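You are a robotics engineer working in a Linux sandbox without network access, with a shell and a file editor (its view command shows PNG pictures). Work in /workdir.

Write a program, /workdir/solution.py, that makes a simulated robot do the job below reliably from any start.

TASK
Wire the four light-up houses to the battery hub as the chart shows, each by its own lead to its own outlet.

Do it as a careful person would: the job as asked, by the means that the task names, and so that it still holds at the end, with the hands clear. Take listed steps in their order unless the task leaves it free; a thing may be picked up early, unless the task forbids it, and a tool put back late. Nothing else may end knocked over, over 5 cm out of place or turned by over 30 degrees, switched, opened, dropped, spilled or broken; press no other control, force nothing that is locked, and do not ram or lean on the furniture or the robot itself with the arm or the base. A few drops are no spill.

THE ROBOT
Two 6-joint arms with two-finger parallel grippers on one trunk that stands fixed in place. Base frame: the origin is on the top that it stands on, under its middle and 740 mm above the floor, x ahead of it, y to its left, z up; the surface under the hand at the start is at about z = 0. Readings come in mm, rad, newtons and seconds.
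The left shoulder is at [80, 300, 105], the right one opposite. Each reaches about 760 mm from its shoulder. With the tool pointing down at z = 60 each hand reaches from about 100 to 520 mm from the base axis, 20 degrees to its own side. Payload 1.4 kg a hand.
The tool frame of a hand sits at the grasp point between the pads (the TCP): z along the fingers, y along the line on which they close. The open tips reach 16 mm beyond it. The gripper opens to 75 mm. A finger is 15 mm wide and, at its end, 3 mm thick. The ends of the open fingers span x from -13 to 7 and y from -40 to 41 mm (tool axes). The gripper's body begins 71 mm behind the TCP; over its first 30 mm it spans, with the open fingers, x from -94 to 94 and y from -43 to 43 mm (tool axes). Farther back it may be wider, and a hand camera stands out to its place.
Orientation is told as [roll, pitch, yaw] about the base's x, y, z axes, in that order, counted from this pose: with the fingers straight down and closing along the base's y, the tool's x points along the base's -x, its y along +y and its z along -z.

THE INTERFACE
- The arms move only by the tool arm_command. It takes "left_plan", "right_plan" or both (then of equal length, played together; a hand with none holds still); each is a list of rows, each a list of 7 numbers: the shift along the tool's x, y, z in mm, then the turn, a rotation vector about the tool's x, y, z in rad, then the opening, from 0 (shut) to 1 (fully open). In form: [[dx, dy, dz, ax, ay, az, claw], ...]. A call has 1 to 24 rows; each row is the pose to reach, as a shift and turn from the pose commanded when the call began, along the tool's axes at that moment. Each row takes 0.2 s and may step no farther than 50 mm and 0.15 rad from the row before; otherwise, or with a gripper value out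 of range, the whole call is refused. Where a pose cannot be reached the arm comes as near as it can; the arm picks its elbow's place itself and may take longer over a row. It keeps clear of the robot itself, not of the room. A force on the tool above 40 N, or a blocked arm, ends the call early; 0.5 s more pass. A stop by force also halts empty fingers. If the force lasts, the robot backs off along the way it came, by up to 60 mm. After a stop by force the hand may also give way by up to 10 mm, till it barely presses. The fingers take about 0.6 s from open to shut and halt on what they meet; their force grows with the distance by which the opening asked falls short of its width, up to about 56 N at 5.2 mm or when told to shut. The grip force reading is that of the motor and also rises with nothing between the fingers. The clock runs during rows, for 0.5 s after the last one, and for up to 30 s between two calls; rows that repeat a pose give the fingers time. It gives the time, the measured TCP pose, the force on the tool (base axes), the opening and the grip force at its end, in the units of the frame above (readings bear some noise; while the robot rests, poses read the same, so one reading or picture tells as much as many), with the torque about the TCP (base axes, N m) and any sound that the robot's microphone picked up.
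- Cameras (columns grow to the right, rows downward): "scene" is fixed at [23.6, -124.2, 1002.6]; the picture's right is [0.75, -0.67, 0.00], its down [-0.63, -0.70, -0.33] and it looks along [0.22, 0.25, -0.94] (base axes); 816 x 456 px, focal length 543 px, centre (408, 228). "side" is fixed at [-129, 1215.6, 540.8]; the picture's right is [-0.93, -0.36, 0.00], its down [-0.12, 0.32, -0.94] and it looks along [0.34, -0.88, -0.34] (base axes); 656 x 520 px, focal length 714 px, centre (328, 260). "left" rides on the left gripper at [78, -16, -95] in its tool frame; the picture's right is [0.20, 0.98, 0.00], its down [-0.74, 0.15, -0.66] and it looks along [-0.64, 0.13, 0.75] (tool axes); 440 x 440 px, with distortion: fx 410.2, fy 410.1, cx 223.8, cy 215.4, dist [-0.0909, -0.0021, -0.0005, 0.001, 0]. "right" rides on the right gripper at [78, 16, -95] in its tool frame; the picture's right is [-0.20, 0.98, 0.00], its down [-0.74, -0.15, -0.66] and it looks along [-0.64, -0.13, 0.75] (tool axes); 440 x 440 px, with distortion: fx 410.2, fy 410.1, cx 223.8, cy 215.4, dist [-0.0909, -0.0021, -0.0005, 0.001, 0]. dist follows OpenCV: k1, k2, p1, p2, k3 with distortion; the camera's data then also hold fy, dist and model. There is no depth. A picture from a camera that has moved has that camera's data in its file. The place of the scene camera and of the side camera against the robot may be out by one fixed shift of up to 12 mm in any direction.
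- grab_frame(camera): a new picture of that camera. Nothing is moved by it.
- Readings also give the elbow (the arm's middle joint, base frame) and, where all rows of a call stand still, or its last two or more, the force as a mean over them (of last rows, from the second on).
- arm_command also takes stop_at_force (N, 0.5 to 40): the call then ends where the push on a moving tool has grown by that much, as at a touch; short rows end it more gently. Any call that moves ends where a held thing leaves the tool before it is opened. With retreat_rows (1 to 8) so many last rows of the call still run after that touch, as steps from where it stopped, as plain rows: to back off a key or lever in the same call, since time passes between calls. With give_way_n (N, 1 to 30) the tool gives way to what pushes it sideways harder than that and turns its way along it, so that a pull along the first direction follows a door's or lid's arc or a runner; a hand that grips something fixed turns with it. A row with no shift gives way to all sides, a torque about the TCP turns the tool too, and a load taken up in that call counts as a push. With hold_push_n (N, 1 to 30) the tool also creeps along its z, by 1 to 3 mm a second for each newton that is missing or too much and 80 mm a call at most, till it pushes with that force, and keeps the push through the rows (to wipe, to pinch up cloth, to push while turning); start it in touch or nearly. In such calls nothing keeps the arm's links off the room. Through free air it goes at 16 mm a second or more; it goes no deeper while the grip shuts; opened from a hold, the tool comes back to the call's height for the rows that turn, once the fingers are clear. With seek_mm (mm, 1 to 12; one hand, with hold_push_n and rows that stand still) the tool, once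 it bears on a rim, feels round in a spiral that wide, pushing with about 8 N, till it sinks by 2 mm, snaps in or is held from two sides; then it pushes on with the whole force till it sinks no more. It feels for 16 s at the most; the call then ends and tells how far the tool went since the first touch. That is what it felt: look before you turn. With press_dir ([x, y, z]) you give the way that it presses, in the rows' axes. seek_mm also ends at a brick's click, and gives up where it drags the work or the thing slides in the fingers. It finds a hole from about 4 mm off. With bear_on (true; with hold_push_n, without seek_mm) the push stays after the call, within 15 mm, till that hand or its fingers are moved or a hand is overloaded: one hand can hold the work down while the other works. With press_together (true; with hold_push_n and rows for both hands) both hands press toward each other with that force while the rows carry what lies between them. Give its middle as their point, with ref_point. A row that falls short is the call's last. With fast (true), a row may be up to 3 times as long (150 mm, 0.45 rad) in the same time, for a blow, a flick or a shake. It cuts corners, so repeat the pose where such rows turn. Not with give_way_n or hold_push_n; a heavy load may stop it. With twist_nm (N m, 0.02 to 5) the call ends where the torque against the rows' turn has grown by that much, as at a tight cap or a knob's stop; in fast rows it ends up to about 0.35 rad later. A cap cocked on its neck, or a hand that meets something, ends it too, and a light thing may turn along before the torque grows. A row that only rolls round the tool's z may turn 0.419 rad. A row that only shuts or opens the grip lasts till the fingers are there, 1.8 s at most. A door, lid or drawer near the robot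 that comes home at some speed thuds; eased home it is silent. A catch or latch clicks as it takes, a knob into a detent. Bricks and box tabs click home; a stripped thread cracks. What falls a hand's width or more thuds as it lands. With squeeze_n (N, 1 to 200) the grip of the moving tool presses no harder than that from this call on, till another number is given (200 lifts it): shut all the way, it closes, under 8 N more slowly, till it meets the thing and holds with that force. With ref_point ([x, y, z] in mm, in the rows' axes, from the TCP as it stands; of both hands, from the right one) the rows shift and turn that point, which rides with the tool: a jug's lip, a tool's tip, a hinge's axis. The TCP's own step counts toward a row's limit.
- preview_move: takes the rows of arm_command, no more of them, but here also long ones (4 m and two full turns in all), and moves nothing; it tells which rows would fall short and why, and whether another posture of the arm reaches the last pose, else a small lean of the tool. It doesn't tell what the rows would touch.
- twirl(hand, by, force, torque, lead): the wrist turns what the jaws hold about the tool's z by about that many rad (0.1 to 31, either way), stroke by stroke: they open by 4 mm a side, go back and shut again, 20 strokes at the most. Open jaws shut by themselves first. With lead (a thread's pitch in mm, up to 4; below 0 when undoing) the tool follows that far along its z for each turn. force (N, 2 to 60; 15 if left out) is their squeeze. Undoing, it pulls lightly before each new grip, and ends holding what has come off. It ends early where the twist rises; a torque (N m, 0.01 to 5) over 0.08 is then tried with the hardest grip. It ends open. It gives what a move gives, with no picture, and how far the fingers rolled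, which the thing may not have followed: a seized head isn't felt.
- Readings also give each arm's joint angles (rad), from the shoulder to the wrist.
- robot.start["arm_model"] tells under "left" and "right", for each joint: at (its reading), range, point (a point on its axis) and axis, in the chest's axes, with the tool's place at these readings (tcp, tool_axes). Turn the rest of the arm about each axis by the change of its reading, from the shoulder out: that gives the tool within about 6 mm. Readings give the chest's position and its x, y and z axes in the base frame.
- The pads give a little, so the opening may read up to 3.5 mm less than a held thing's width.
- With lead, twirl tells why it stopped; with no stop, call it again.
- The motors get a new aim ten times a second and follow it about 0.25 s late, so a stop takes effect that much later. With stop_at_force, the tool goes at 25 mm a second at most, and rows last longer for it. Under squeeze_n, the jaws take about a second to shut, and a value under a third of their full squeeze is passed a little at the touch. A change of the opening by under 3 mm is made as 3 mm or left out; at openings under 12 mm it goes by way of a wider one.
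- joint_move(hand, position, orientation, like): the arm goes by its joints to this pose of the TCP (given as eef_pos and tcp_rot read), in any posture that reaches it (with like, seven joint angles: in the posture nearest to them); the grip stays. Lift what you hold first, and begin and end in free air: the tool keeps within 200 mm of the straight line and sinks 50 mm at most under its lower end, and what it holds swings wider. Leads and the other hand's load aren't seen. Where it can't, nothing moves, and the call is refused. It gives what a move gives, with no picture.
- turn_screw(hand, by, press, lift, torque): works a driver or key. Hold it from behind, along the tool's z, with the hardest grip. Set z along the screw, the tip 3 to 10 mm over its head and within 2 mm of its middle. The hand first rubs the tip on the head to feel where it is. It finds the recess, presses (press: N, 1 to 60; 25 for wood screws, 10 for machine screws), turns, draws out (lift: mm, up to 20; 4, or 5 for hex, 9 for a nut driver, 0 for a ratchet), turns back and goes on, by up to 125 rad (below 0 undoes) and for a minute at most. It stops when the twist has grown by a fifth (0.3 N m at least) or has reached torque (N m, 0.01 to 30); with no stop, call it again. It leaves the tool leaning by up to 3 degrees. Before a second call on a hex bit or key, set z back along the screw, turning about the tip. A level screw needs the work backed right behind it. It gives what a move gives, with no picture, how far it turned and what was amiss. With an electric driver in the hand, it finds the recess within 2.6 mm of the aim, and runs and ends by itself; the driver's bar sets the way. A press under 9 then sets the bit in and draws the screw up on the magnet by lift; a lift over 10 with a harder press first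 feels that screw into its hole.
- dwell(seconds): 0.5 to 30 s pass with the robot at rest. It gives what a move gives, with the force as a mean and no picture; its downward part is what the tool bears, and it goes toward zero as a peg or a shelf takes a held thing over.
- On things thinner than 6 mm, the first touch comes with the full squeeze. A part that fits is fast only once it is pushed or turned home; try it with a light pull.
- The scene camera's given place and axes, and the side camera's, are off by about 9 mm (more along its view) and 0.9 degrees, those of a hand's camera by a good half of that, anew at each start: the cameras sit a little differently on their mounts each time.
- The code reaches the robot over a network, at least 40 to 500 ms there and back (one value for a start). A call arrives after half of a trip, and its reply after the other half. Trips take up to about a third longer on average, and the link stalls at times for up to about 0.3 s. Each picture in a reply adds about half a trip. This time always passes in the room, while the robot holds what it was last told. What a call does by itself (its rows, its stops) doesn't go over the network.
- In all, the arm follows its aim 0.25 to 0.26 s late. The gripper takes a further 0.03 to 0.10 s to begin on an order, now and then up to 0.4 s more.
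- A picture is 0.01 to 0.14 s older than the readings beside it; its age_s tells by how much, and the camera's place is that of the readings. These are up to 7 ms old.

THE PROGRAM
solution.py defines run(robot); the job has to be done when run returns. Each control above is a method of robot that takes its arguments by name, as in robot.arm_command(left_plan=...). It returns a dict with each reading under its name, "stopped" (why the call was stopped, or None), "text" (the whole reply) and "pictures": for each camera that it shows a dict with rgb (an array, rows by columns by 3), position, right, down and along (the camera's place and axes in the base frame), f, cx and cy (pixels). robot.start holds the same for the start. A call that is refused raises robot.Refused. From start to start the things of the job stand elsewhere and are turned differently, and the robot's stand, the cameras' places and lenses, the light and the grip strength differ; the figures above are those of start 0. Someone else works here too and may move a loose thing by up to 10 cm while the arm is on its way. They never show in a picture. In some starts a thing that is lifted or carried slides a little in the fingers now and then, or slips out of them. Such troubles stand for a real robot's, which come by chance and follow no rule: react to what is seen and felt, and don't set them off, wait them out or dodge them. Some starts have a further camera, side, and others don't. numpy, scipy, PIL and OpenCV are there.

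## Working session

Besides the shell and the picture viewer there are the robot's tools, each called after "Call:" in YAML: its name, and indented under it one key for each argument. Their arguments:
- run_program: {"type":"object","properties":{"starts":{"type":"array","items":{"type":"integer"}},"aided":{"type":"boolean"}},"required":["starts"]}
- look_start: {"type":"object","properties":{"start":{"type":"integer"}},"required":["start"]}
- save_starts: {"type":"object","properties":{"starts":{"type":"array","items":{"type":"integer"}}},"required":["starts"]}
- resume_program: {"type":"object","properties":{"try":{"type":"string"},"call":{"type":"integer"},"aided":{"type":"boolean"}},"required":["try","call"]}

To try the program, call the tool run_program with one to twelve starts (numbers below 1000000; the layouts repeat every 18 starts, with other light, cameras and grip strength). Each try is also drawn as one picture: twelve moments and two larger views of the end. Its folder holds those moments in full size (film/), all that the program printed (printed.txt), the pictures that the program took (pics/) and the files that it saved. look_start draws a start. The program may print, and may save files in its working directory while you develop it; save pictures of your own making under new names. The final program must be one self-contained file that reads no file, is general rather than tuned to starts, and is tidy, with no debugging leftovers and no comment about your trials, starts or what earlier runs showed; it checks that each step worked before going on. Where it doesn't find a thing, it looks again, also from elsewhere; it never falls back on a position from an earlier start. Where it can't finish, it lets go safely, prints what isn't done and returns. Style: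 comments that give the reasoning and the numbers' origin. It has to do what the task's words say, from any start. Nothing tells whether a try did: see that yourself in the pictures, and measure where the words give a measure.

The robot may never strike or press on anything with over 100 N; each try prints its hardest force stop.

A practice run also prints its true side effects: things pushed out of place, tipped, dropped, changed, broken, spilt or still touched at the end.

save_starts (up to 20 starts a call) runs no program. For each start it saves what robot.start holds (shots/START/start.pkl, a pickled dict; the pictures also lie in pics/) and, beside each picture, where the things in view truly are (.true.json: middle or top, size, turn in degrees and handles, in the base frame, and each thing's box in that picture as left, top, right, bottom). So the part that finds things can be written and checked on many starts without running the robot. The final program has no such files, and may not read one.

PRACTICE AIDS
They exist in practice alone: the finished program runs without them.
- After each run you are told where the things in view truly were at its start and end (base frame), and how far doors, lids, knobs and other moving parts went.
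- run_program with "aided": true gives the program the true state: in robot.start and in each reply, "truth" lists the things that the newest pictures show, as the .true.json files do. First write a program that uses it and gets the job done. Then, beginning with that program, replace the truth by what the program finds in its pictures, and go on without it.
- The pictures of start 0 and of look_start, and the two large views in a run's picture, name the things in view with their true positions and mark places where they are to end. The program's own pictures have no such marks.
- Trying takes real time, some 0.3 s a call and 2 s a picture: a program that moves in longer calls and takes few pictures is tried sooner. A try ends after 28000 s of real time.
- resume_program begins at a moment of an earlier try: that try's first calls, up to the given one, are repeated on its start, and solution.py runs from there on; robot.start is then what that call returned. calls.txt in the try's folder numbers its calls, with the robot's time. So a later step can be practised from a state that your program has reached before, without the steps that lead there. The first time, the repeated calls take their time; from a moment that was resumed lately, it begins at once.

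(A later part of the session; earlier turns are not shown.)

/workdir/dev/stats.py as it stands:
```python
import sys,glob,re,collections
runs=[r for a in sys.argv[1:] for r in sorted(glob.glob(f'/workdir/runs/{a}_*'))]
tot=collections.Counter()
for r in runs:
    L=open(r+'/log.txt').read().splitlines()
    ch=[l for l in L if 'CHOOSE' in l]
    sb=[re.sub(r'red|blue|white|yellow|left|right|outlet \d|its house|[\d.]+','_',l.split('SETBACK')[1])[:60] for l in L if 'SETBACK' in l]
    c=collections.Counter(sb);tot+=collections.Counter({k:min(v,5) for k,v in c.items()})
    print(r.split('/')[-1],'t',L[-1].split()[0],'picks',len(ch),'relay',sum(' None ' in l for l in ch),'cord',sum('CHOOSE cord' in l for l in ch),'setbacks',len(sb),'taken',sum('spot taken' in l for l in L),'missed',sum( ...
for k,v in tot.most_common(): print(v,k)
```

Call:
run_program:
  starts: [80,81,82,83,84,85,86,87,88,89,90,91]

```text
start 80: the program ran to its end; ended at 1154 s after 732 calls; force stops 0; side effects: none; picture: runs/038_start80/film.png
truly, at the start (base frame, mm): yellow lead middle [161.0, -213.0, 2.0]; yellow plug middle [200.0, -71.0, 8.0], turned -117.0 degrees; yellow plug middle [234.0, -103.0, 8.0], turned -96.0 degrees; white lead middle [268.0, 216.0, 4.0]; white plug middle [265.0, 67.0, 8.0], turned 43.0 degrees; white plug middle [308.0, 93.0, 8.0], turned -78.0 degrees; red lead middle [336.0, -217.0, 2.0]; red plug middle [327.0, -70.0, 8.0], turned -89.0 degrees; red plug middle [369.0, -89.0, 8.0], turned -105.0 degrees; blue lead middle [289.0, 257.0, 3.0]; blue plug middle [189.0, 146.0, 8.0], turned 41.0 degrees; blue plug middle [237.0, 139.0, 8.0], turned -96.0 degrees; tall turned pedestal middle [405.0, -355.0, 36.0], turned 0.0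 degrees; lamp post middle [490.0, -348.0, 41.0], turned 0.0 degrees; short turned pedestal middle [330.0, -365.0, 26.0], turned 0.0 degrees; gold deer middle [410.0, -442.0, 28.0], turned -95.0 degrees
truly, at the end (base frame, mm): yellow lead middle [312.0, 227.0, 11.0]; yellow plug middle [411.0, 400.0, 32.0], turned 33.0 degrees; yellow plug middle [411.0, 60.0, 32.0], turned -29.0 degrees; white lead middle [335.0, 101.0, 17.0]; white plug middle [411.0, -20.0, 32.0], turned -108.0 degrees; white plug middle [411.0, 300.0, 32.0], turned -90.0 degrees; red lead middle [318.0, 40.0, 15.0]; red plug middle [411.0, 200.0, 32.0], turned -88.0 degrees; red plug middle [411.0, -60.0, 32.0], turned -68.0 degrees; blue lead middle [346.0, -20.0, 19.0]; blue plug middle [411.0, -209.0, 32.0], turned 145.0 degrees; blue plug middle [411.0, 20.0, 32.0], turned -109.0 degrees; checked village house middle [250.0, -532.0, 53.0], turned -91.0 degrees; gingham village house middle [322.0, -532.0, 53.0], turned -94.0 degrees; snow roof middle [252.0, -395.0, 24.0], turned -87.0 degrees; short turned pedestal middle [330.0, -442.0, 26.0], turned 0.0 degrees
blue lead: outlet 2 to the house at y = -209
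red lead: outlet 4 to the house at y = 201
white lead: outlet 3 to the house at y = 301
yellow lead: outlet 1 to the house at y = 401
setback: the blue plug is no longer where it was
setback: the red lead lies over its own plug
setback: the yellow lead lies over its own plug
setback: the yellow plug is no longer where it was
setback: the yellow plug is no longer where it was
setback: the yellow plug is no longer where it was
setback: the blue plug is no longer where it was
all eight plugs are home

start 81: the program ran to its end; ended at 1375 s after 744 calls; force stops 0; side effects: none; picture: runs/038_start81/film.png
truly, at the start (base frame, mm): yellow lead middle [255.0, -240.0, 2.0]; yellow plug middle [245.0, -93.0, 8.0], turned -98.0 degrees; yellow plug middle [288.0, -112.0, 8.0], turned -76.0 degrees; white lead middle [367.0, 199.0, 2.0]; white plug middle [349.0, 53.0, 8.0], turned -102.0 degrees; white plug middle [392.0, 70.0, 8.0], turned -86.0 degrees; red lead middle [332.0, -154.0, 2.0]; red plug middle [260.0, -28.0, 8.0], turned -74.0 degrees; red plug middle [306.0, -24.0, 8.0], turned -73.0 degrees; blue lead middle [262.0, 245.0, 2.0]; blue plug middle [174.0, 127.0, 8.0], turned -121.0 degrees; blue plug middle [220.0, 120.0, 8.0], turned -124.0 degrees; tall turned pedestal middle [405.0, -355.0, 36.0], turned 0.0 degrees; lamp post middle [490.0, -348.0, 41.0], turned 0.0 degrees; short turned pedestal middle [330.0, -365.0, 26.0], turned 0.0 degrees; gold deer middle [410.0, -442.0, 28.0], turned -95.0 degrees
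truly, at the end (base frame, mm): yellow lead middle [335.0, 222.0, 22.0]; yellow plug middle [411.0, 60.0, 32.0], turned -89.0 degrees; yellow plug middle [411.0, 399.0, 32.0], turned 82.0 degrees; white lead middle [359.0, 171.0, 12.0]; white plug middle [411.0, 300.0, 32.0], turned -120.0 degrees; white plug middle [411.0, -20.0, 32.0], turned -90.0 degrees; red lead middle [296.0, 46.0, 10.0]; red plug middle [411.0, 200.0, 32.0], turned 80.0 degrees; red plug middle [411.0, -60.0, 32.0], turned -74.0 degrees; blue lead middle [305.0, -102.0, 14.0]; blue plug middle [411.0, 20.0, 32.0], turned 162.0 degrees; blue plug middle [411.0, -210.0, 32.0], turned 104.0 degrees; checked village house middle [250.0, -532.0, 53.0], turned -91.0 degrees; gingham village house middle [322.0, -532.0, 53.0], turned -94.0 degrees; snow roof middle [252.0, -395.0, 24.0], turned -87.0 degrees; short turned pedestal middle [330.0, -442.0, 26.0], turned 0.0 degrees
blue lead: outlet 2 to the house at y = -214
red lead: outlet 4 to the house at y = 195
white lead: outlet 3 to the house at y = 296
yellow lead: outlet 1 to the house at y = 398
setback: the yellow plug is no longer where it was
setback: the yellow lead lies over its own plug
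setback: the yellow plug is no longer where it was
setback: the blue plug is no longer where it was
setback: the blue plug is no longer where it was
setback: the blue plug is no longer where it was
setback: the blue plug is no longer where it was
setback: the blue plug is no longer where it was
setback: the blue plug is no longer where it was
setback: the blue lead lies over its own plug
setback: the blue plug is no longer where it was
setback: the blue lead lies over its own plug
all eight plugs are home

start 82: the program ran to its end; ended at 1347 s after 713 calls; force stops 0; side effects: none; picture: runs/038_start82/film.png
truly, at the start (base frame, mm): yellow lead middle [261.0, -269.0, 6.0]; yellow plug middle [245.0, -133.0, 8.0], turned -55.0 degrees; yellow plug middle [291.0, -137.0, 8.0], turned -85.0 degrees; white lead middle [238.0, 194.0, 4.0]; white plug middle [243.0, 49.0, 8.0], turned -80.0 degrees; white plug middle [283.0, 73.0, 8.0], turned -80.0 degrees; red lead middle [375.0, -136.0, 2.0]; red plug middle [339.0, -1.0, 8.0], turned -70.0 degrees; red plug middle [386.0, 0.0, 8.0], turned -66.0 degrees; blue lead middle [285.0, 323.0, 2.0]; blue plug middle [217.0, 192.0, 8.0], turned -111.0 degrees; blue plug middle [264.0, 193.0, 8.0], turned 73.0 degrees; tall turned pedestal middle [405.0, -355.0, 36.0], turned 0.0 degrees; lamp post middle [490.0, -348.0, 41.0], turned 0.0 degrees; short turned pedestal middle [330.0, -365.0, 26.0], turned 0.0 degrees; gold deer middle [410.0, -442.0, 28.0], turned -95.0 degrees
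truly, at the end (base frame, mm): yellow lead middle [325.0, 121.0, 17.0]; yellow plug middle [411.0, 300.0, 32.0], turned -89.0 degrees; yellow plug middle [411.0, 60.0, 32.0], turned -61.0 degrees; white lead middle [299.0, 52.0, 13.0]; white plug middle [411.0, -20.0, 32.0], turned -142.0 degrees; white plug middle [410.0, 200.0, 32.0], turned 149.0 degrees; red lead middle [375.0, 170.0, 23.0]; red plug middle [411.0, -59.0, 32.0], turned -90.0 degrees; red plug middle [411.0, 399.0, 32.0], turned 90.0 degrees; blue lead middle [325.0, -31.0, 17.0]; blue plug middle [411.0, -210.0, 32.0], turned 123.0 degrees; blue plug middle [411.0, 20.0, 32.0], turned -90.0 degrees; checked village house middle [250.0, -532.0, 53.0], turned -91.0 degrees; gingham village house middle [322.0, -532.0, 53.0], turned -94.0 degrees; short turned pedestal middle [330.0, -442.0, 26.0], turned 0.0 degrees; snow roof middle [252.0, -395.0, 24.0], turned -87.0 degrees
blue lead: outlet 2 to the house at y = -213
red lead: outlet 4 to the house at y = 401
white lead: outlet 3 to the house at y = 198
yellow lead: outlet 1 to the house at y = 300
setback: the blue plug is no longer where it was
setback: a cord holds the left hand back
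setback: the blue plug is no longer where it was
all eight plugs are home

start 83: the program ran to its end; ended at 1084 s after 696 calls; force stops 0; side effects: none; picture: runs/038_start83/film.png
truly, at the start (base frame, mm): yellow lead middle [172.0, -168.0, 2.0]; yellow plug middle [206.0, -25.0, 8.0], turned -115.0 degrees; yellow plug middle [241.0, -56.0, 8.0], turned -94.0 degrees; white lead middle [331.0, 233.0, 2.0]; white plug middle [253.0, 115.0, 8.0], turned -125.0 degrees; white plug middle [298.0, 102.0, 8.0], turned -132.0 degrees; red lead middle [393.0, -182.0, 2.0]; red plug middle [342.0, -43.0, 8.0], turned -73.0 degrees; red plug middle [389.0, -51.0, 8.0], turned -89.0 degrees; blue lead middle [357.0, 312.0, 3.0]; blue plug middle [318.0, 180.0, 8.0], turned 100.0 degrees; blue plug middle [365.0, 176.0, 8.0], turned 106.0 degrees; tall turned pedestal middle [405.0, -306.0, 36.0], turned 0.0 degrees; short turned pedestal middle [330.0, -315.0, 26.0], turned 0.0 degrees; lamp post middle [490.0, -298.0, 41.0], turned 0.0 degrees; gold deer middle [410.0, -392.0, 28.0], turned -95.0 degrees
truly, at the end (base frame, mm): yellow lead middle [319.0, 278.0, 23.0]; yellow plug middle [411.0, 110.0, 32.0], turned -14.0 degrees; yellow plug middle [411.0, 450.0, 32.0], turned 51.0 degrees; white lead middle [326.0, 193.0, 14.0]; white plug middle [411.0, 30.0, 32.0], turned -94.0 degrees; white plug middle [411.0, 350.0, 32.0], turned 88.0 degrees; red lead middle [357.0, 157.0, 14.0]; red plug middle [411.0, 250.0, 32.0], turned 10.0 degrees; red plug middle [411.0, -10.0, 32.0], turned -74.0 degrees; blue lead middle [286.0, -47.0, 11.0]; blue plug middle [411.0, -160.0, 32.0], turned 99.0 degrees; blue plug middle [411.0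, 70.0, 32.0], turned 174.0 degrees; checked village house middle [250.0, -482.0, 53.0], turned -91.0 degrees; gingham village house middle [322.0, -482.0, 53.0], turned -94.0 degrees; short turned pedestal middle [330.0, -392.0, 26.0], turned 0.0 degrees; snow roof middle [252.0, -345.0, 24.0], turned -87.0 degrees
blue lead: outlet 2 to the house at y = -158
red lead: outlet 4 to the house at y = 252
white lead: outlet 3 to the house at y = 353
yellow lead: outlet 1 to the house at y = 453
setback: the red lead lies over its own plug
setback: the blue plug is no longer where it was
setback: the red plug is held by its upper edge only
setback: the yellow plug is no longer where it was
setback: the blue plug needs another grip
all eight plugs are home

start 84: the program ran to its end; ended at 846 s after 528 calls; force stops 1, the hardest at 40 N; side effects: none; picture: runs/038_start84/film.png
truly, at the start (base frame, mm): yellow lead middle [228.0, -152.0, 2.0]; yellow plug middle [243.0, -5.0, 8.0], turned -108.0 degrees; yellow plug middle [282.0, -32.0, 8.0], turned -86.0 degrees; white lead middle [356.0, 332.0, 2.0]; white plug middle [320.0, 189.0, 8.0], turned -109.0 degrees; white plug middle [366.0, 200.0, 8.0], turned -93.0 degrees; red lead middle [322.0, -105.0, 2.0]; red plug middle [340.0, 41.0, 8.0], turned -100.0 degrees; red plug middle [378.0, 14.0, 8.0], turned -116.0 degrees; blue lead middle [235.0, 281.0, 2.0]; blue plug middle [155.0, 158.0, 8.0], turned -118.0 degrees; blue plug middle [201.0, 154.0, 8.0], turned -121.0 degrees; tall turned pedestal middle [405.0, -355.0, 36.0], turned 0.0 degrees; lamp post middle [490.0, -348.0, 41.0], turned 0.0 degrees; short turned pedestal middle [330.0, -365.0, 26.0], turned 0.0 degrees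; gold deer middle [410.0, -442.0, 28.0], turned -95.0 degrees
truly, at the end (base frame, mm): yellow lead middle [308.0, 224.0, 13.0]; yellow plug middle [411.0, 400.0, 32.0], turned 56.0 degrees; yellow plug middle [411.0, 60.0, 32.0], turned -51.0 degrees; white lead middle [301.0, 144.0, 11.0]; white plug middle [411.0, -20.0, 32.0], turned -120.0 degrees; white plug middle [411.0, 300.0, 32.0], turned 133.0 degrees; red lead middle [290.0, 61.0, 11.0]; red plug middle [411.0, 200.0, 32.0], turned 56.0 degrees; red plug middle [411.0, -60.0, 32.0], turned -82.0 degrees; blue lead middle [286.0, -84.0, 11.0]; blue plug middle [411.0, -210.0, 32.0], turned 81.0 degrees; blue plug middle [411.0, 20.0, 32.0], turned -101.0 degrees; checked village house middle [250.0, -532.0, 53.0], turned -91.0 degrees; gingham village house middle [322.0, -532.0, 53.0], turned -94.0 degrees; snow roof middle [252.0, -395.0, 24.0], turned -87.0 degrees; short turned pedestal middle [330.0, -442.0, 26.0], turned 0.0 degrees
blue lead: outlet 2 to the house at y = -212
red lead: outlet 4 to the house at y = 198
white lead: outlet 3 to the house at y = 299
yellow lead: outlet 1 to the house at y = 400
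setback: the red plug is no longer where it was
setback: the left arm was held up: stopped in row 6 (left hand): the force on the tool passed its limit at 40 N (the readings are from after the stop); the commanded pose is now the measured one
all eight plugs are home

start 85: the program ran to its end; ended at 994 s after 490 calls; force stops 0; side effects: none; picture: runs/038_start85/film.png
truly, at the start (base frame, mm): yellow lead middle [190.0, -245.0, 5.0]; yellow plug middle [198.0, -94.0, 8.0], turned -98.0 degrees; yellow plug middle [209.0, -127.0, 8.0], turned -10.0 degrees; white lead middle [328.0, 181.0, 3.0]; white plug middle [252.0, 62.0, 8.0], turned -127.0 degrees; white plug middle [297.0, 49.0, 8.0], turned -125.0 degrees; red lead middle [236.0, -187.0, 3.0]; red plug middle [290.0, -57.0, 8.0], turned -145.0 degrees; red plug middle [327.0, -86.0, 8.0], turned 119.0 degrees; blue lead middle [304.0, 272.0, 2.0]; blue plug middle [204.0, 164.0, 8.0], turned -127.0 degrees; blue plug middle [249.0, 152.0, 8.0], turned -131.0 degrees; tall turned pedestal middle [405.0, -355.0, 36.0], turned 0.0 degrees; lamp post middle [490.0, -348.0, 41.0], turned 0.0 degrees; short turned pedestal middle [330.0, -365.0, 26.0], turned 0.0 degrees; gold deer middle [410.0, -442.0, 28.0], turned -95.0 degrees
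truly, at the end (base frame, mm): yellow lead middle [353.0, 220.0, 27.0]; yellow plug middle [411.0, 400.0, 32.0], turned -139.0 degrees; yellow plug middle [411.0, 60.0, 32.0], turned -90.0 degrees; white lead middle [361.0, 159.0, 15.0]; white plug middle [411.0, -20.0, 32.0], turned -79.0 degrees; white plug middle [411.0, 300.0, 32.0], turned -111.0 degrees; red lead middle [323.0, 105.0, 23.0]; red plug middle [411.0, 200.0, 32.0], turned 44.0 degrees; red plug middle [411.0, -60.0, 32.0], turned -81.0 degrees; blue lead middle [305.0, -96.0, 12.0]; blue plug middle [411.0, 20.0, 32.0], turned -92.0 degrees; blue plug middle [411.0, -210.0, 32.0], turned -104.0 degrees; checked village house middle [250.0, -532.0, 53.0], turned -91.0 degrees; gingham village house middle [322.0, -532.0, 53.0], turned -94.0 degrees; snow roof middle [252.0, -395.0, 24.0], turned -87.0 degrees; short turned pedestal middle [330.0, -442.0, 26.0], turned 0.0 degrees
blue lead: outlet 2 to the house at y = -212
red lead: outlet 4 to the house at y = 198
white lead: outlet 3 to the house at y = 299
yellow lead: outlet 1 to the house at y = 399
setback: the yellow plug is no longer where it was
setback: the yellow plug is no longer where it was
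all eight plugs are home

start 86: the program ran to its end; ended at 1028 s after 658 calls; force stops 0; side effects: none; picture: runs/038_start86/film.png
truly, at the start (base frame, mm): yellow lead middle [181.0, 209.0, 2.0]; yellow plug middle [234.0, 347.0, 8.0], turned -123.0 degrees; yellow plug middle [265.0, 311.0, 8.0], turned -101.0 degrees; white lead middle [374.0, 521.0, 2.0]; white plug middle [317.0, 394.0, 8.0], turned -120.0 degrees; white plug middle [363.0, 386.0, 8.0], turned -126.0 degrees; red lead middle [285.0, 66.0, 2.0]; red plug middle [313.0, 211.0, 8.0], turned -104.0 degrees; red plug middle [349.0, 182.0, 8.0], turned -120.0 degrees; blue lead middle [150.0, 563.0, 2.0]; blue plug middle [190.0, 421.0, 8.0], turned -69.0 degrees; blue plug middle [224.0, 454.0, 8.0], turned -72.0 degrees; gingham village house middle [322.0, -232.0, 53.0], turned -94.0 degrees; street board middle [463.0, -400.0, 16.0], turned -90.0 degrees; checked village house middle [250.0, -232.0, 53.0], turned -91.0 degrees; gold deer middle [410.0, -142.0, 28.0], turned -95.0 degrees
truly, at the end (base frame, mm): yellow lead middle [308.0, 531.0, 11.0]; yellow plug middle [411.0, 700.0, 32.0], turned 78.0 degrees; yellow plug middle [411.0, 360.0, 32.0], turned 31.0 degrees; white lead middle [337.0, 441.0, 17.0]; white plug middle [411.0, 600.0, 32.0], turned -143.0 degrees; white plug middle [411.0, 280.0, 32.0], turned -96.0 degrees; red lead middle [290.0, 371.0, 11.0]; red plug middle [411.0, 500.0, 32.0], turned 94.0 degrees; red plug middle [411.0, 240.0, 32.0], turned 18.0 degrees; blue lead middle [306.0, 202.0, 13.0]; blue plug middle [411.0, 320.0, 32.0], turned 145.0 degrees; blue plug middle [411.0, 90.0, 32.0], turned -138.0 degrees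; green brush tree middle [250.0, -450.0, 43.0], turned -90.0 degrees; picket fence middle [255.0, -523.0, 19.0], turned -86.0 degrees; green brush tree middle [325.0, -448.0, 43.0], turned -90.0 degrees; picket fence middle [325.0, -518.0, 19.0], turned -93.0 degrees
blue lead: outlet 2 to the house at y = 79
red lead: outlet 4 to the house at y = 492
white lead: outlet 3 to the house at y = 592
yellow lead: outlet 1 to the house at y = 693
setback: the white plug is no longer where it was
setback: the yellow plug is no longer where it was
setback: the blue plug is no longer where it was
setback: the red plug is no longer where it was
setback: the red lead lies over its own plug
setback: the red plug is no longer where it was
setback: the red lead lies over its own plug
setback: the blue plug is no longer where it was
all eight plugs are home

start 87: the program ran to its end; ended at 910 s after 623 calls; force stops 0; side effects: none; picture: runs/038_start87/film.png
truly, at the start (base frame, mm): yellow lead middle [165.0, -121.0, 2.0]; yellow plug middle [194.0, 24.0, 8.0], turned -113.0 degrees; yellow plug middle [230.0, -6.0, 8.0], turned -92.0 degrees; white lead middle [324.0, 324.0, 4.0]; white plug middle [322.0, 172.0, 8.0], turned 8.0 degrees; white plug middle [376.0, 204.0, 8.0], turned -36.0 degrees; red lead middle [287.0, -198.0, 2.0]; red plug middle [363.0, -71.0, 8.0], turned -123.0 degrees; red plug middle [387.0, -111.0, 8.0], turned -140.0 degrees; blue lead middle [277.0, 240.0, 3.0]; blue plug middle [247.0, 95.0, 8.0], turned -151.0 degrees; blue plug middle [292.0, 110.0, 8.0], turned -161.0 degrees; tall turned pedestal middle [405.0, -355.0, 36.0], turned 0.0 degrees; lamp post middle [490.0, -348.0, 41.0], turned 0.0 degrees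; short turned pedestal middle [330.0, -365.0, 26.0], turned 0.0 degrees; gold deer middle [410.0, -442.0, 28.0], turned -95.0 degrees
truly, at the end (base frame, mm): yellow lead middle [312.0, 224.0, 10.0]; yellow plug middle [411.0, 400.0, 32.0], turned 34.0 degrees; yellow plug middle [411.0, 60.0, 32.0], turned -29.0 degrees; white lead middle [335.0, 116.0, 12.0]; white plug middle [411.0, -20.0, 32.0], turned 126.0 degrees; white plug middle [411.0, 300.0, 32.0], turned 119.0 degrees; red lead middle [342.0, 88.0, 26.0]; red plug middle [410.0, -60.0, 32.0], turned -68.0 degrees; red plug middle [411.0, 200.0, 32.0], turned 21.0 degrees; blue lead middle [339.0, -56.0, 12.0]; blue plug middle [411.0, 20.0, 32.0], turned 90.0 degrees; blue plug middle [411.0, -210.0, 32.0], turned 143.0 degrees; checked village house middle [250.0, -532.0, 53.0], turned -91.0 degrees; gingham village house middle [322.0, -532.0, 53.0], turned -94.0 degrees; snow roof middle [252.0, -395.0, 24.0], turned -87.0 degrees; short turned pedestal middle [330.0, -442.0, 26.0], turned 0.0 degrees
blue lead: outlet 2 to the house at y = -204
red lead: outlet 4 to the house at y = 203
white lead: outlet 3 to the house at y = 304
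yellow lead: outlet 1 to the house at y = 405
setback: a cord holds the left hand back
setback: the fingers do not get down by the red lead
setback: the red lead lies over its own plug
setback: the blue plug needs another grip
all eight plugs are home

start 88: the program ran to its end; ended at 1194 s after 740 calls; force stops 0; side effects: none; picture: runs/038_start88/film.png
truly, at the start (base frame, mm): yellow lead middle [290.0, -161.0, 3.0]; yellow plug middle [185.0, -57.0, 8.0], turned -122.0 degrees; yellow plug middle [230.0, -43.0, 8.0], turned -122.0 degrees; white lead middle [302.0, 275.0, 2.0]; white plug middle [316.0, 126.0, 8.0], turned -54.0 degrees; white plug middle [345.0, 163.0, 8.0], turned -63.0 degrees; red lead middle [287.0, -201.0, 4.0]; red plug middle [321.0, -59.0, 8.0], turned -104.0 degrees; red plug middle [358.0, -89.0, 8.0], turned -121.0 degrees; blue lead middle [229.0, 335.0, 2.0]; blue plug middle [213.0, 189.0, 8.0], turned -91.0 degrees; blue plug middle [256.0, 206.0, 8.0], turned -94.0 degrees; tall turned pedestal middle [405.0, -355.0, 36.0], turned 0.0 degrees; lamp post middle [490.0, -348.0, 41.0], turned 0.0 degrees; short turned pedestal middle [330.0, -365.0, 26.0], turned 0.0 degrees; gold deer middle [410.0, -442.0, 28.0], turned -95.0 degrees
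truly, at the end (base frame, mm): yellow lead middle [351.0, 218.0, 19.0]; yellow plug middle [411.0, 400.0, 32.0], turned 64.0 degrees; yellow plug middle [411.0, 60.0, 32.0], turned -44.0 degrees; white lead middle [304.0, 146.0, 12.0]; white plug middle [411.0, -20.0, 32.0], turned -166.0 degrees; white plug middle [411.0, 300.0, 32.0], turned 122.0 degrees; red lead middle [373.0, 48.0, 23.0]; red plug middle [411.0, -60.0, 32.0], turned 78.0 degrees; red plug middle [411.0, 200.0, 32.0], turned 100.0 degrees; blue lead middle [341.0, -45.0, 11.0]; blue plug middle [411.0, 20.0, 33.0], turned 9.0 degrees; blue plug middle [411.0, -210.0, 32.0], turned 121.0 degrees; checked village house middle [250.0, -532.0, 53.0], turned -91.0 degrees; gingham village house middle [322.0, -532.0, 53.0], turned -94.0 degrees; snow roof middle [252.0, -395.0, 24.0], turned -87.0 degrees; short turned pedestal middle [330.0, -442.0, 26.0], turned 0.0 degrees
blue lead: outlet 2 to the house at y = -210
red lead: outlet 4 to the house at y = 201
white lead: outlet 3 to the house at y = 301
yellow lead: outlet 1 to the house at y = 402
setback: the blue plug needs another grip
setback: the fingers do not get down by the blue lead
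setback: the blue plug is no longer where it was
setback: the fingers do not get down by the blue lead
setback: the red plug is no longer where it was
setback: the red lead lies over its own plug
setback: the red cord is not where it seemed to be
setback: the red cord is not where it seemed to be
setback: the red cord is not where it seemed to be
setback: the red cord is not where it seemed to be
setback: the red plug needs another grip
all eight plugs are home

start 89: the program ran to its end; ended at 920 s after 551 calls; force stops 0; side effects: none; picture: runs/038_start89/film.png
truly, at the start (base frame, mm): yellow lead middle [274.0, -184.0, 2.0]; yellow plug middle [203.0, -54.0, 8.0], turned 37.0 degrees; yellow plug middle [250.0, -54.0, 8.0], turned 52.0 degrees; white lead middle [340.0, 306.0, 2.0]; white plug middle [314.0, 161.0, 8.0], turned -106.0 degrees; white plug middle [358.0, 175.0, 8.0], turned -89.0 degrees; red lead middle [248.0, -226.0, 4.0]; red plug middle [308.0, -94.0, 8.0], turned -126.0 degrees; red plug middle [342.0, -129.0, 8.0], turned -139.0 degrees; blue lead middle [266.0, 190.0, 2.0]; blue plug middle [241.0, 49.0, 8.0], turned -110.0 degrees; blue plug middle [287.0, 56.0, 8.0], turned -114.0 degrees; tall turned pedestal middle [405.0, -355.0, 36.0], turned 0.0 degrees; lamp post middle [490.0, -348.0, 41.0], turned 0.0 degrees; short turned pedestal middle [330.0, -365.0, 26.0], turned 0.0 degrees; gold deer middle [410.0, -442.0, 28.0], turned -95.0 degrees
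truly, at the end (base frame, mm): yellow lead middle [312.0, 224.0, 10.0]; yellow plug middle [411.0, 400.0, 32.0], turned 67.0 degrees; yellow plug middle [411.0, 60.0, 32.0], turned -46.0 degrees; white lead middle [304.0, 142.0, 11.0]; white plug middle [411.0, -20.0, 32.0], turned -122.0 degrees; white plug middle [411.0, 300.0, 32.0], turned -128.0 degrees; red lead middle [290.0, 66.0, 11.0]; red plug middle [411.0, 200.0, 32.0], turned 54.0 degrees; red plug middle [411.0, -60.0, 32.0], turned -52.0 degrees; blue lead middle [317.0, -94.0, 11.0]; blue plug middle [411.0, 20.0, 32.0], turned -98.0 degrees; blue plug middle [411.0, -210.0, 32.0], turned 140.0 degrees; checked village house middle [250.0, -532.0, 53.0], turned -91.0 degrees; gingham village house middle [322.0, -532.0, 53.0], turned -94.0 degrees; snow roof middle [252.0, -395.0, 24.0], turned -87.0 degrees; short turned pedestal middle [330.0, -442.0, 26.0], turned 0.0 degrees
blue lead: outlet 2 to the house at y = -208
red lead: outlet 4 to the house at y = 201
white lead: outlet 3 to the house at y = 302
yellow lead: outlet 1 to the house at y = 402
setback: the red plug is no longer where it was
setback: the red lead lies over its own plug
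setback: the blue plug is no longer where it was
all eight plugs are home

start 90: the program ran to its end; ended at 2260 s after 1257 calls; force stops 0; side effects: none; picture: runs/038_start90/film.png
truly, at the start (base frame, mm): yellow lead middle [343.0, -20.0, 4.0]; yellow plug middle [265.0, 111.0, 8.0], turned 140.0 degrees; yellow plug middle [318.0, 104.0, 8.0], turned -110.0 degrees; white lead middle [290.0, 341.0, 2.0]; white plug middle [333.0, 200.0, 8.0], turned -78.0 degrees; white plug middle [366.0, 233.0, 8.0], turned -62.0 degrees; red lead middle [363.0, -56.0, 3.0]; red plug middle [356.0, 86.0, 8.0], turned -89.0 degrees; red plug middle [398.0, 75.0, 8.0], turned 49.0 degrees; blue lead middle [162.0, 408.0, 2.0]; blue plug middle [210.0, 269.0, 8.0], turned -66.0 degrees; blue plug middle [242.0, 303.0, 8.0], turned -69.0 degrees; tall turned pedestal middle [405.0, -255.0, 36.0], turned 0.0 degrees; gold deer middle [410.0, -342.0, 28.0], turned -95.0 degrees; short turned pedestal middle [330.0, -265.0, 26.0], turned 0.0 degrees; short turned pedestal middle [330.0, -342.0, 26.0], turned 0.0 degrees
truly, at the end (base frame, mm): yellow lead middle [330.0, 297.0, 14.0]; yellow plug middle [411.0, 499.0, 32.0], turned 70.0 degrees; yellow plug middle [411.0, 160.0, 32.0], turned -18.0 degrees; white lead middle [307.0, 252.0, 10.0]; white plug middle [411.0, 80.0, 32.0], turned 167.0 degrees; white plug middle [411.0, 400.0, 32.0], turned 167.0 degrees; red lead middle [356.0, 162.0, 19.0]; red plug middle [411.0, 40.0, 32.0], turned -90.0 degrees; red plug middle [411.0, 300.0, 32.0], turned 91.0 degrees; blue lead middle [312.0, -26.0, 20.0]; blue plug middle [410.0, -109.0, 32.0], turned 87.0 degrees; blue plug middle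 [411.0, 120.0, 32.0], turned -131.0 degrees; checked village house middle [250.0, -432.0, 53.0], turned -91.0 degrees; gingham village house middle [322.0, -432.0, 53.0], turned -94.0 degrees; short turned pedestal middle [330.0, -342.0, 26.0], turned 0.0 degrees; snow roof middle [252.0, -295.0, 24.0], turned -87.0 degrees
blue lead: outlet 2 to the house at y = -108
red lead: outlet 4 to the house at y = 305
white lead: outlet 3 to the house at y = 405
yellow lead: outlet 1 to the house at y = 506
setback: the blue plug needs another grip
setback: the blue plug did not find its house
setback: the fingers do not get down by the blue lead
setback: the blue plug needs another grip
setback: the yellow plug is no longer where it was
setback: the blue lead lies over its own plug
setback: the red plug is not held well: the fingers are 18.9 mm apart
setback: the red plug is no longer where it was
setback: the red plug is no longer where it was
setback: the red plug needs another grip
all eight plugs are home

start 91: the program ran to its end; ended at 1269 s after 755 calls; force stops 0; side effects: none; picture: runs/038_start91/film.png
truly, at the start (base frame, mm): yellow lead middle [330.0, -153.0, 3.0]; yellow plug middle [220.0, -53.0, 8.0], turned -140.0 degrees; yellow plug middle [265.0, -42.0, 8.0], turned -96.0 degrees; white lead middle [382.0, 233.0, 2.0]; white plug middle [316.0, 113.0, 8.0], turned -127.0 degrees; white plug middle [360.0, 99.0, 8.0], turned -140.0 degrees; red lead middle [363.0, -141.0, 4.0]; red plug middle [357.0, 6.0, 8.0], turned -167.0 degrees; red plug middle [396.0, -14.0, 8.0], turned -171.0 degrees; blue lead middle [212.0, 220.0, 2.0]; blue plug middle [153.0, 85.0, 8.0], turned -108.0 degrees; blue plug middle [200.0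, 89.0, 8.0], turned -111.0 degrees; tall turned pedestal middle [405.0, -355.0, 36.0], turned 0.0 degrees; lamp post middle [490.0, -348.0, 41.0], turned 0.0 degrees; short turned pedestal middle [330.0, -365.0, 26.0], turned 0.0 degrees; gold deer middle [410.0, -442.0, 28.0], turned -95.0 degrees
truly, at the end (base frame, mm): yellow lead middle [338.0, 196.0, 12.0]; yellow plug middle [411.0, 400.0, 32.0], turned 32.0 degrees; yellow plug middle [411.0, 60.0, 32.0], turned -26.0 degrees; white lead middle [365.0, 175.0, 14.0]; white plug middle [411.0, 300.0, 32.0], turned 90.0 degrees; white plug middle [411.0, -20.0, 32.0], turned -121.0 degrees; red lead middle [344.0, 66.0, 16.0]; red plug middle [411.0, 200.0, 32.0], turned 18.0 degrees; red plug middle [411.0, -60.0, 32.0], turned -98.0 degrees; blue lead middle [298.0, -103.0, 12.0]; blue plug middle [411.0, 20.0, 32.0], turned -88.0 degrees; blue plug middle [411.0, -210.0, 32.0], turned 155.0 degrees; checked village house middle [250.0, -532.0, 53.0], turned -91.0 degrees; gingham village house middle [322.0, -532.0, 53.0], turned -94.0 degrees; snow roof middle [252.0, -395.0, 24.0], turned -87.0 degrees; short turned pedestal middle [330.0, -442.0, 26.0], turned 0.0 degrees
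blue lead: outlet 2 to the house at y = -201
red lead: outlet 4 to the house at y = 207
white lead: outlet 3 to the house at y = 308
yellow lead: outlet 1 to the house at y = 408
setback: the blue plug is no longer where it was
setback: the red plug is no longer where it was
setback: another cord hangs on the red plug
setback: another cord hangs on the red plug
setback: another cord hangs on the red plug
setback: a cord holds the right hand back
setback: the blue lead lies over its own plug
setback: the blue plug is no longer where it was
all eight plugs are home
```

```bash
cd /workdir && for r in runs/*_start{10,28,46,64,82}; do [ -f $r/printed.txt ] && echo $r && head -4 $r/printed.txt; done; python3 dev/stats.py 038; head -40 runs/038_start82/log.txt; cat parts/g_survey.py
```

```text
runs/017_start10
blue lead: outlet 2 to the house at y = -213
red lead: outlet 4 to the house at y = 198
white lead: outlet 3 to the house at y = 299
yellow lead: outlet 1 to the house at y = 402
runs/027_start10
blue lead: outlet 2 to the house at y = -215
red lead: outlet 4 to the house at y = 199
white lead: outlet 3 to the house at y = 298
yellow lead: outlet 1 to the house at y = 403
runs/030_start46
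blue lead: outlet 2 to the house at y = -212
red lead: outlet 4 to the house at y = 197
white lead: outlet 3 to the house at y = 299
yellow lead: outlet 1 to the house at y = 401
runs/032_start64
blue lead: outlet 2 to the house at y = -214
red lead: outlet 4 to the house at y = 196
white lead: outlet 3 to the house at y = 298
yellow lead: outlet 1 to the house at y = 402
runs/038_start82
blue lead: outlet 2 to the house at y = -213
red lead: outlet 4 to the house at y = 401
white lead: outlet 3 to the house at y = 198
yellow lead: outlet 1 to the house at y = 300
038_start80 t 1154 picks 23 relay 9 cord 3 setbacks 7 taken 0 missed 3 hang 0 all eight plugs are home
038_start81 t 1375 picks 29 relay 9 cord 4 setbacks 12 taken 0 missed 0 hang 0 all eight plugs are home
038_start82 t 1347 picks 19 relay 10 cord 0 setbacks 3 taken 0 missed 0 hang 0 all eight plugs are home
038_start83 t 1084 picks 21 relay 9 cord 2 setbacks 5 taken 0 missed 3 hang 0 all eight plugs are home
038_start84 t 846 picks 14 relay 6 cord 0 setbacks 2 taken 0 missed 1 hang 1 all eight plugs are home
038_start85 t 994 picks 14 relay 5 cord 0 setbacks 2 taken 0 missed 0 hang 0 all eight plugs are home
038_start86 t 1028 picks 24 relay 10 cord 1 setbacks 8 taken 1 missed 2 hang 0 all eight plugs are home
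038_start87 t 910 picks 17 relay 5 cord 1 setbacks 4 taken 0 missed 1 hang 0 all eight plugs are home
038_start88 t 1194 picks 25 relay 7 cord 5 setbacks 11 taken 0 missed 0 hang 2 all eight plugs are home
038_start89 t 920 picks 16 relay 4 cord 1 setbacks 3 taken 0 missed 1 hang 0 all eight plugs are home
038_start90 t 2260 picks 39 relay 23 cord 3 setbacks 10 taken 0 missed 1 hang 1 all eight plugs are home
038_start91 t 1269 picks 20 relay 6 cord 1 setbacks 8 taken 0 missed 0 hang 3 all eight plugs are home
32  the _ plug is no longer where it was
13  the _ lead lies over its own plug
7  the _ plug needs another grip
4  the fingers do not get down by the _ lead
4  the _ cord is not where it seemed to be
3  a cord holds the _ hand back
3  another cord hangs on the _ plug
1  the _ plug is held by its upper edge only
1  the _ arm was held up: stopped in row _ (_ hand): the force
1  the _ plug did not find _
1  the _ plug is not held well: the fingers are _ mm apart
    8 v-1    travel right 1 legs to [250. -470.  200] miss [-0.6 -2.1 -1.4]
   10 v-1    travel left 1 legs to [363. 288. 125] miss [-2.   0.3 -1.2]
   10 v0    row [430. 300.  32] [('hou', [434,302, 5], 1.0, 184), ('hou', [439,402, 9], 1.0, 82), ('hou', [430,204, 1], 0.99, 74)]
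   14 v0     travel left 1 legs to [363. 388. 125] miss [4.  1.4 1.2]
   14 v1    row [430. 400.  32] [('hou', [408,395,-0], 0.99, 188), ('hou', [405,296,-1], 0.99, 105)]
   18 v1     travel left 1 legs to [363. 488. 125] miss [0.5 0.4 0.6]
   18 v2    row [430. 500.  32] [('hou', [404,394,-0], 0.99, 97)]
   22 v2     travel left 1 legs to [363. 588. 125] miss [-0.5 -1.  -1.6]
   22 v3    row [430. 600.  32] []
   28 v3     travel left 1 legs to [363. 188. 125] miss [1.5 0.7 1.1]
   28 v4    row [430. 200.  32] [('hou', [400,193, 2], 1.0, 189), ('hou', [402,293, 2], 0.99, 80)]
   32 v4     travel left 1 legs to [363.  88. 125] miss [-1.2  1.   1.1]
   32 v5    row [430. 100.  32] [('hub', [399,-6, 3], 1.0, 245), ('hou', [402,193, 3], 1.0, 80)]
   36 v5     travel left 1 legs to [363. -12. 125] miss [0.2 -1.1 -2.9]
   36 v6    row [430.   0.  32] [('hub', [400,-8, 5], 1.0, 381)]
   40 v6     travel left 1 legs to [338. -112.  101] miss [1.6 -4.4  3.9]
   40 v7    row [430. -100.   32] [('hub', [400,-9, 5], 1.0, 296)]
   48 v7     travel left 1 legs to [250. 470. 200] miss [0.4 0.8 1. ]
   52 v7     travel right 1 legs to [359. -190.  133] miss [-1.6  0.8  0.8]
   52 v8    row [430. -200.   32] [('hou', [432,-205, 5], 1.0, 182)]
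   56 v8     travel right 1 legs to [331.   1. 133] miss [1.7 2.3 2.8]
   56 v9    row [401.54  -9.22  32] [('hub', [402, 5, 1], 0.99, 388)]
   61 v9     travel right 1 legs to [348. -46. 133] miss [0.4  0.6 -0.6]
   61 v10   row [404.1   -2.04  32] [('hub', [407,-4, 2], 1.0, 430)]
   67 v10    travel right 1 legs to [250. -470.  200] miss [1.3 -0.8 -2.7]
   72 v10    travel left 1 legs to [337. -15. 125] miss [0.8 -0.2 -1. ]
   72 v11   row [404.29  -2.41  32] [('hub', [404,-2, 2], 1.0, 379)]
   77 v11    travel left 1 legs to [349.  37. 125] miss [1.  -0.8 -2.6]
   77 v12   row [404.54  -2.6   32] [('hub', [407, 0, 3], 0.99, 430)]
   77 v12     note red [[366,-2, 9], 111, 0.78, 31)]
   77 v12     note red [[365,-3,10], 111, 0.99, 102)]
   77 v12     note red [[366,-3,10], 111, 0.81, 40)]
   77 v12     note red [[365,-2, 7], 111, 0.92, 83), [318,-2, 7], 111, 0.8, 39)]
   77 v12     note red [[321,-3, 7], 111, 0.95, 88), [369,-2, 7], 111, 0.92, 81)]
   77 v12     note red [[365,-3,10], 111, 0.97, 89), [318,-4,11], 113, 0.71, 61)]
   77 v12     note red [[322,-2, 9], 111, 0.97, 76), [369,-1, 9], 110, 0.96, 72)]
   77 v12  fixtures [[408,300, 0], (-0.8), 184, 282), [409,401, 0], (-0.8), 187, 258), [407,198, 0], (-0.8), 189, 244), [405,-213, 0], (-0.5), 182, 225), [405,-2, 0], (-0.8), 429, 0)]
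   77 v12  errors [[-0.29  1.27 -0.7   4.51 -2.22  1.65  0.74  4.64  1.73]
 [-0.18  0.3   0.29  3.61 -1.23 -0.07 -0.74 -4.64  0.78]]
  111 v12    travel left 1 legs to [301. -25. 281] miss [-0.4  1.   2.9]

# ---------------------------------------------------------------- the survey

def tones(view, points):
    """The colours at those of the points that are seen, as logs against the table."""
    uv = view.project(points[view.sees(points)])
    return np.stack([sample(m, uv) for m in (view.red, view.blue, view.light)], -1) if len(uv) else np.zeros((0, 3))


def note_fixtures(hands, room, view, place):
    """Looks for the hub and the houses round a place; true fits have a support
    over 0.8, false ones under 0.5."""
    guesses = [Pose(place * [1, 1, 0] + Y * y) for y in (-80, -40, 0, 40, 80)]
    fits = [(fit, shape) for shape in (hub_shape, house_shape) for fit in search(view, shape, guesses, (-0.14, 0, 0.14))
            if fit.support > 0.7 and fit.count > 70 and fit.shares.get(0, 0) > 0.5]
    log(" row", place, [(s.__name__[:3], f.pose.p.round(), round(f.support, 2), f.count) for f, s in fits])
    for fit, shape in fits:
        if shape is hub_shape:
            fixture = room.hub = room.hub or Fixture(shape)
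        else:
            known = [h for h in room.houses if norm((h.pose.p - fit.pose.p) * [0.6, 1, 0]) < 45]
            fixture = known[0] if known else Fixture(shape)
            room.houses += [] if known else [fixture]
            fixture.front = np.vstack([fixture.front, tones(view, fit.pose.at(patch(X * FRONT_X, 0, 84, 30, 28, 15)))])
        fixture.weight = max(fixture.weight, fit.count * fit.support)
        hands.calibration.learn(view, fixture, fit)


def find_fixtures(hands, room):
    """Sweeps the far side of the table, first to the left, then to the right,
    and again along other lines until the hub and four houses are seen."""
    def complete():
        return room.hub is not None and len(room.houses) == 4

    def look(place, heading=0.0, arms=None):
        view = hands.look_at(place, 245, (0.15, 0.3, 0.45), heading, above=0.12, arms=arms)
        if view:
            note_fixtures(hands, room, view, place)
            views.append(view)

    views = []
    # The hands can plug in up to x = 480 or so; a look takes in 100 mm to either side.
    for x, first in ((430, 300), (400, 250), (460, 250), (430, 275)):
        for ys in (range(first, 801, 100), range(first - 100, -701, -100)):
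            for y in ys:
                if not complete() and min([abs(f.pose.p[1] - y) for f in room.fixtures] or [0]) < 260:
                    look(np.array([x, y, SOCKET_Z]))
    if not complete():
        raise Trouble("the hub and four houses were not all found")
    for fixture in room.fixtures:
        if fixture.weight < 130 or (fixture is not room.hub and len(fixture.front) < 120):
            look(fixture.pose.at(Z * SOCKET_Z))
    places = [f.pose.p[1] for f in room.fixtures]
    room.span = (min(places) - 115, max(places) + 115)
    # Each hand looks at the hub from two sides, which sets the joints' errors apart.
    for arm in sorted(hands.arms, key=lambda a: a is not hands.busy):
        for heading in (0, 0.8 * np.sign(arm.kin.bearing(room.hub.pose.p))):
            look(room.hub.pose.at(Z * SOCKET_Z), heading, [arm])
    for view in views:
        view.arm.place(view)
        room.note(view)
    log("fixtures", [(f.pose.p.round(), round(np.degrees(f.pose.heading), 1), round(f.weight), len(f.front)) for f in room.fixtures])
    log("errors", hands.calibration.state[:18].reshape(2, 9) * ([57.3] * 6 + [1] * 3))


def best_match(scores):
    """The column for each row, each used once, and its lead over the next best match."""
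    totals = sorted((sum(scores[k, c] for k, c in enumerate(order)), order)
                    for order in itertools.permutations(range(4)))
    return totals[-1][1], totals[-1][0] - totals[-2][0]


def read_row(view, row, houses):
    """How well a row of the chart fits each house, each colour and each number;
    all zero where its field is hidden."""
    fields = CHART_ICON, CHART_NAME, CHART_BAR, CHART_SQUARE
    icon, name, bar, square = (row.at(patch(0, *field, 9)) for field in fields)
    scores = np.zeros((3, 4))
    if view.sees(icon).mean() > 0.6 and view.sees(name).mean() > 0.3:
        # Against the table, the paper round the name is a little redder and lighter.
        tone = tones(view, icon).mean(axis=0) - np.median(tones(view, name), axis=0) + [0.15, -0.05, 0.5]
        scores[0] = [-np.sum(((tone - house.front.mean(axis=0)) * [2, 2, 1]) ** 2) for house in houses]
    if view.sees(bar).mean() > 0.3:
        scores[1] = [sample(view.likeness(c), view.project(bar[view.sees(bar)])).mean() for c in COLOURS]
    if view.sees(square).all():
        scores[2] = [fit_shape(view, lambda v, p, lines=lines: [lines(v, p)], row, spread_of([0.7] * 3 + [0.01] * 3),
                               (2, 2)).support for lines in CHART_DIGITS.values()]
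    return scores


def read_chart(hands, room):
    """Reads which house takes which lead and which outlet, looking from more
    places until each of the three columns is beyond doubt."""
    chart = room.hub.pose @ Pose([210, -170, 90], rot(Y * 0.5))
    scores = np.zeros((4, 3, 4))
    for along, turn in ((180, 0), (180, 0), (60, 0), (220, -0.3), (150, 0.3), (300, 0), (-50, 0), (220, 0.3)):
        view = hands.look_at(chart.at([0, along, 75]), 500, (0.7, 0.8, 0.6), room.hub.pose.heading, turn, 0.22, 0)
        fits = view and search(view, chart_shape, [chart.moved(Y * y) for y in range(-160, 161, 80)])
        log(" chart", fits and (fits[0].pose.p.round(), round(fits[0].support, 2), fits[0].count))
        # Shifted by one row, the fit's support is 0.8 at the most.
        if not fits or fits[0].support < 0.87 or fits[0].count < 150:
            continue
        chart = fits[0].pose
        view = view.hiding([pose.at(box(low, high)) for house in room.houses for pose, low, high in house.blocks()], 3)
        scores += [read_row(view, chart @ Pose(row), room.houses) for row in CHART_ROWS]
        (houses, colours, numbers), leads = zip(*(best_match(scores[:, k]) for k in range(3)))
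        log("  ", houses, colours, numbers, np.round(leads, 2))
        if min(leads) > 0.3:
            for house, colour, number in zip(houses, colours, numbers):
                house, colour = room.houses[house], COLOURS[colour]
                room.sockets += [Socket(f"outlet {number + 1}", room.hub, outlet(number + 1), colour),
                                 Socket("its house", house, Z * SOCKET_Z, colour)]
                print(f"{colour} lead: outlet {number + 1} to the house at y = {house.pose.p[1]:.0f}")
            return
    raise Trouble("the chart could not be read")


def hunt(hands, room, colour, looks, near=None, turn=0.0):
    """Looks over the table, first where this lead was last seen, until all its
    loose plugs are known or so many looks are used up."""
    spots = room.cells[(room.cells[:, :2] % 20 == 0).all(axis=1)] + Z * 4.5
    spots = spots[(room.before_row(spots) > 8) & (spots[:, 1] > room.span[0] - 40) & (spots[:, 1] < room.span[1] + 40)]
    middle = room.hub.pose.at([-150, 50, 0])
    while room.missing(colour) and len(spots) and looks:
        hints = [p.pose.p for p in room.loose(colour)] or [middle]
        cord = room.cells[room.cords[colour] > 0.6]
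        apart = distances(spots[:, None], spots)
        worth = np.exp(-distances(spots, hints[0] if near is None else near) / 120)
        if len(cord) and near is None:
            worth += 0.5 * np.exp(-distances(spots[:, None], cord).min(axis=1) / 60)
        best = ((apart < 70) @ worth).argmax() if near is None else worth.argmax()
        view = hands.look_at(spots[best], turn=turn)
        done, near = apart[best] < 30, None
        log(" hunt", colour, spots[best], view is not None)
        if view:
            room.note(view)
            done |= room.plain(view, spots)
            looks -= 1
        spots = spots[~done]


def follow_cord(hands, room, colour, start, length, swing=0.6):
    """Poses along a cord from this one on, look by look, up to its end or this length."""
    path, goes_on = [start], True
    for look in range(8):
        view = goes_on and hands.look_at(path[-1].at(X * 30) * [1, 1, 0], 290, turn=0.4 * np.sin(2 * look))
        if not view:
            break
        room.note(view)
        more, goes_on = trace_cord(view, colour, path[-1], swing)
        onward = list(itertools.takewhile(lambda pose: room.before_row(pose.p) > 5, more))
        if onward:
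            path, swing = path[:-1] + onward, 0.6
        goes_on = goes_on and len(onward) == len(more) and len(path) * CORD_STEP < length
        log(" follow", colour, len(onward), path[-1].p.round(), goes_on)
    return path
```

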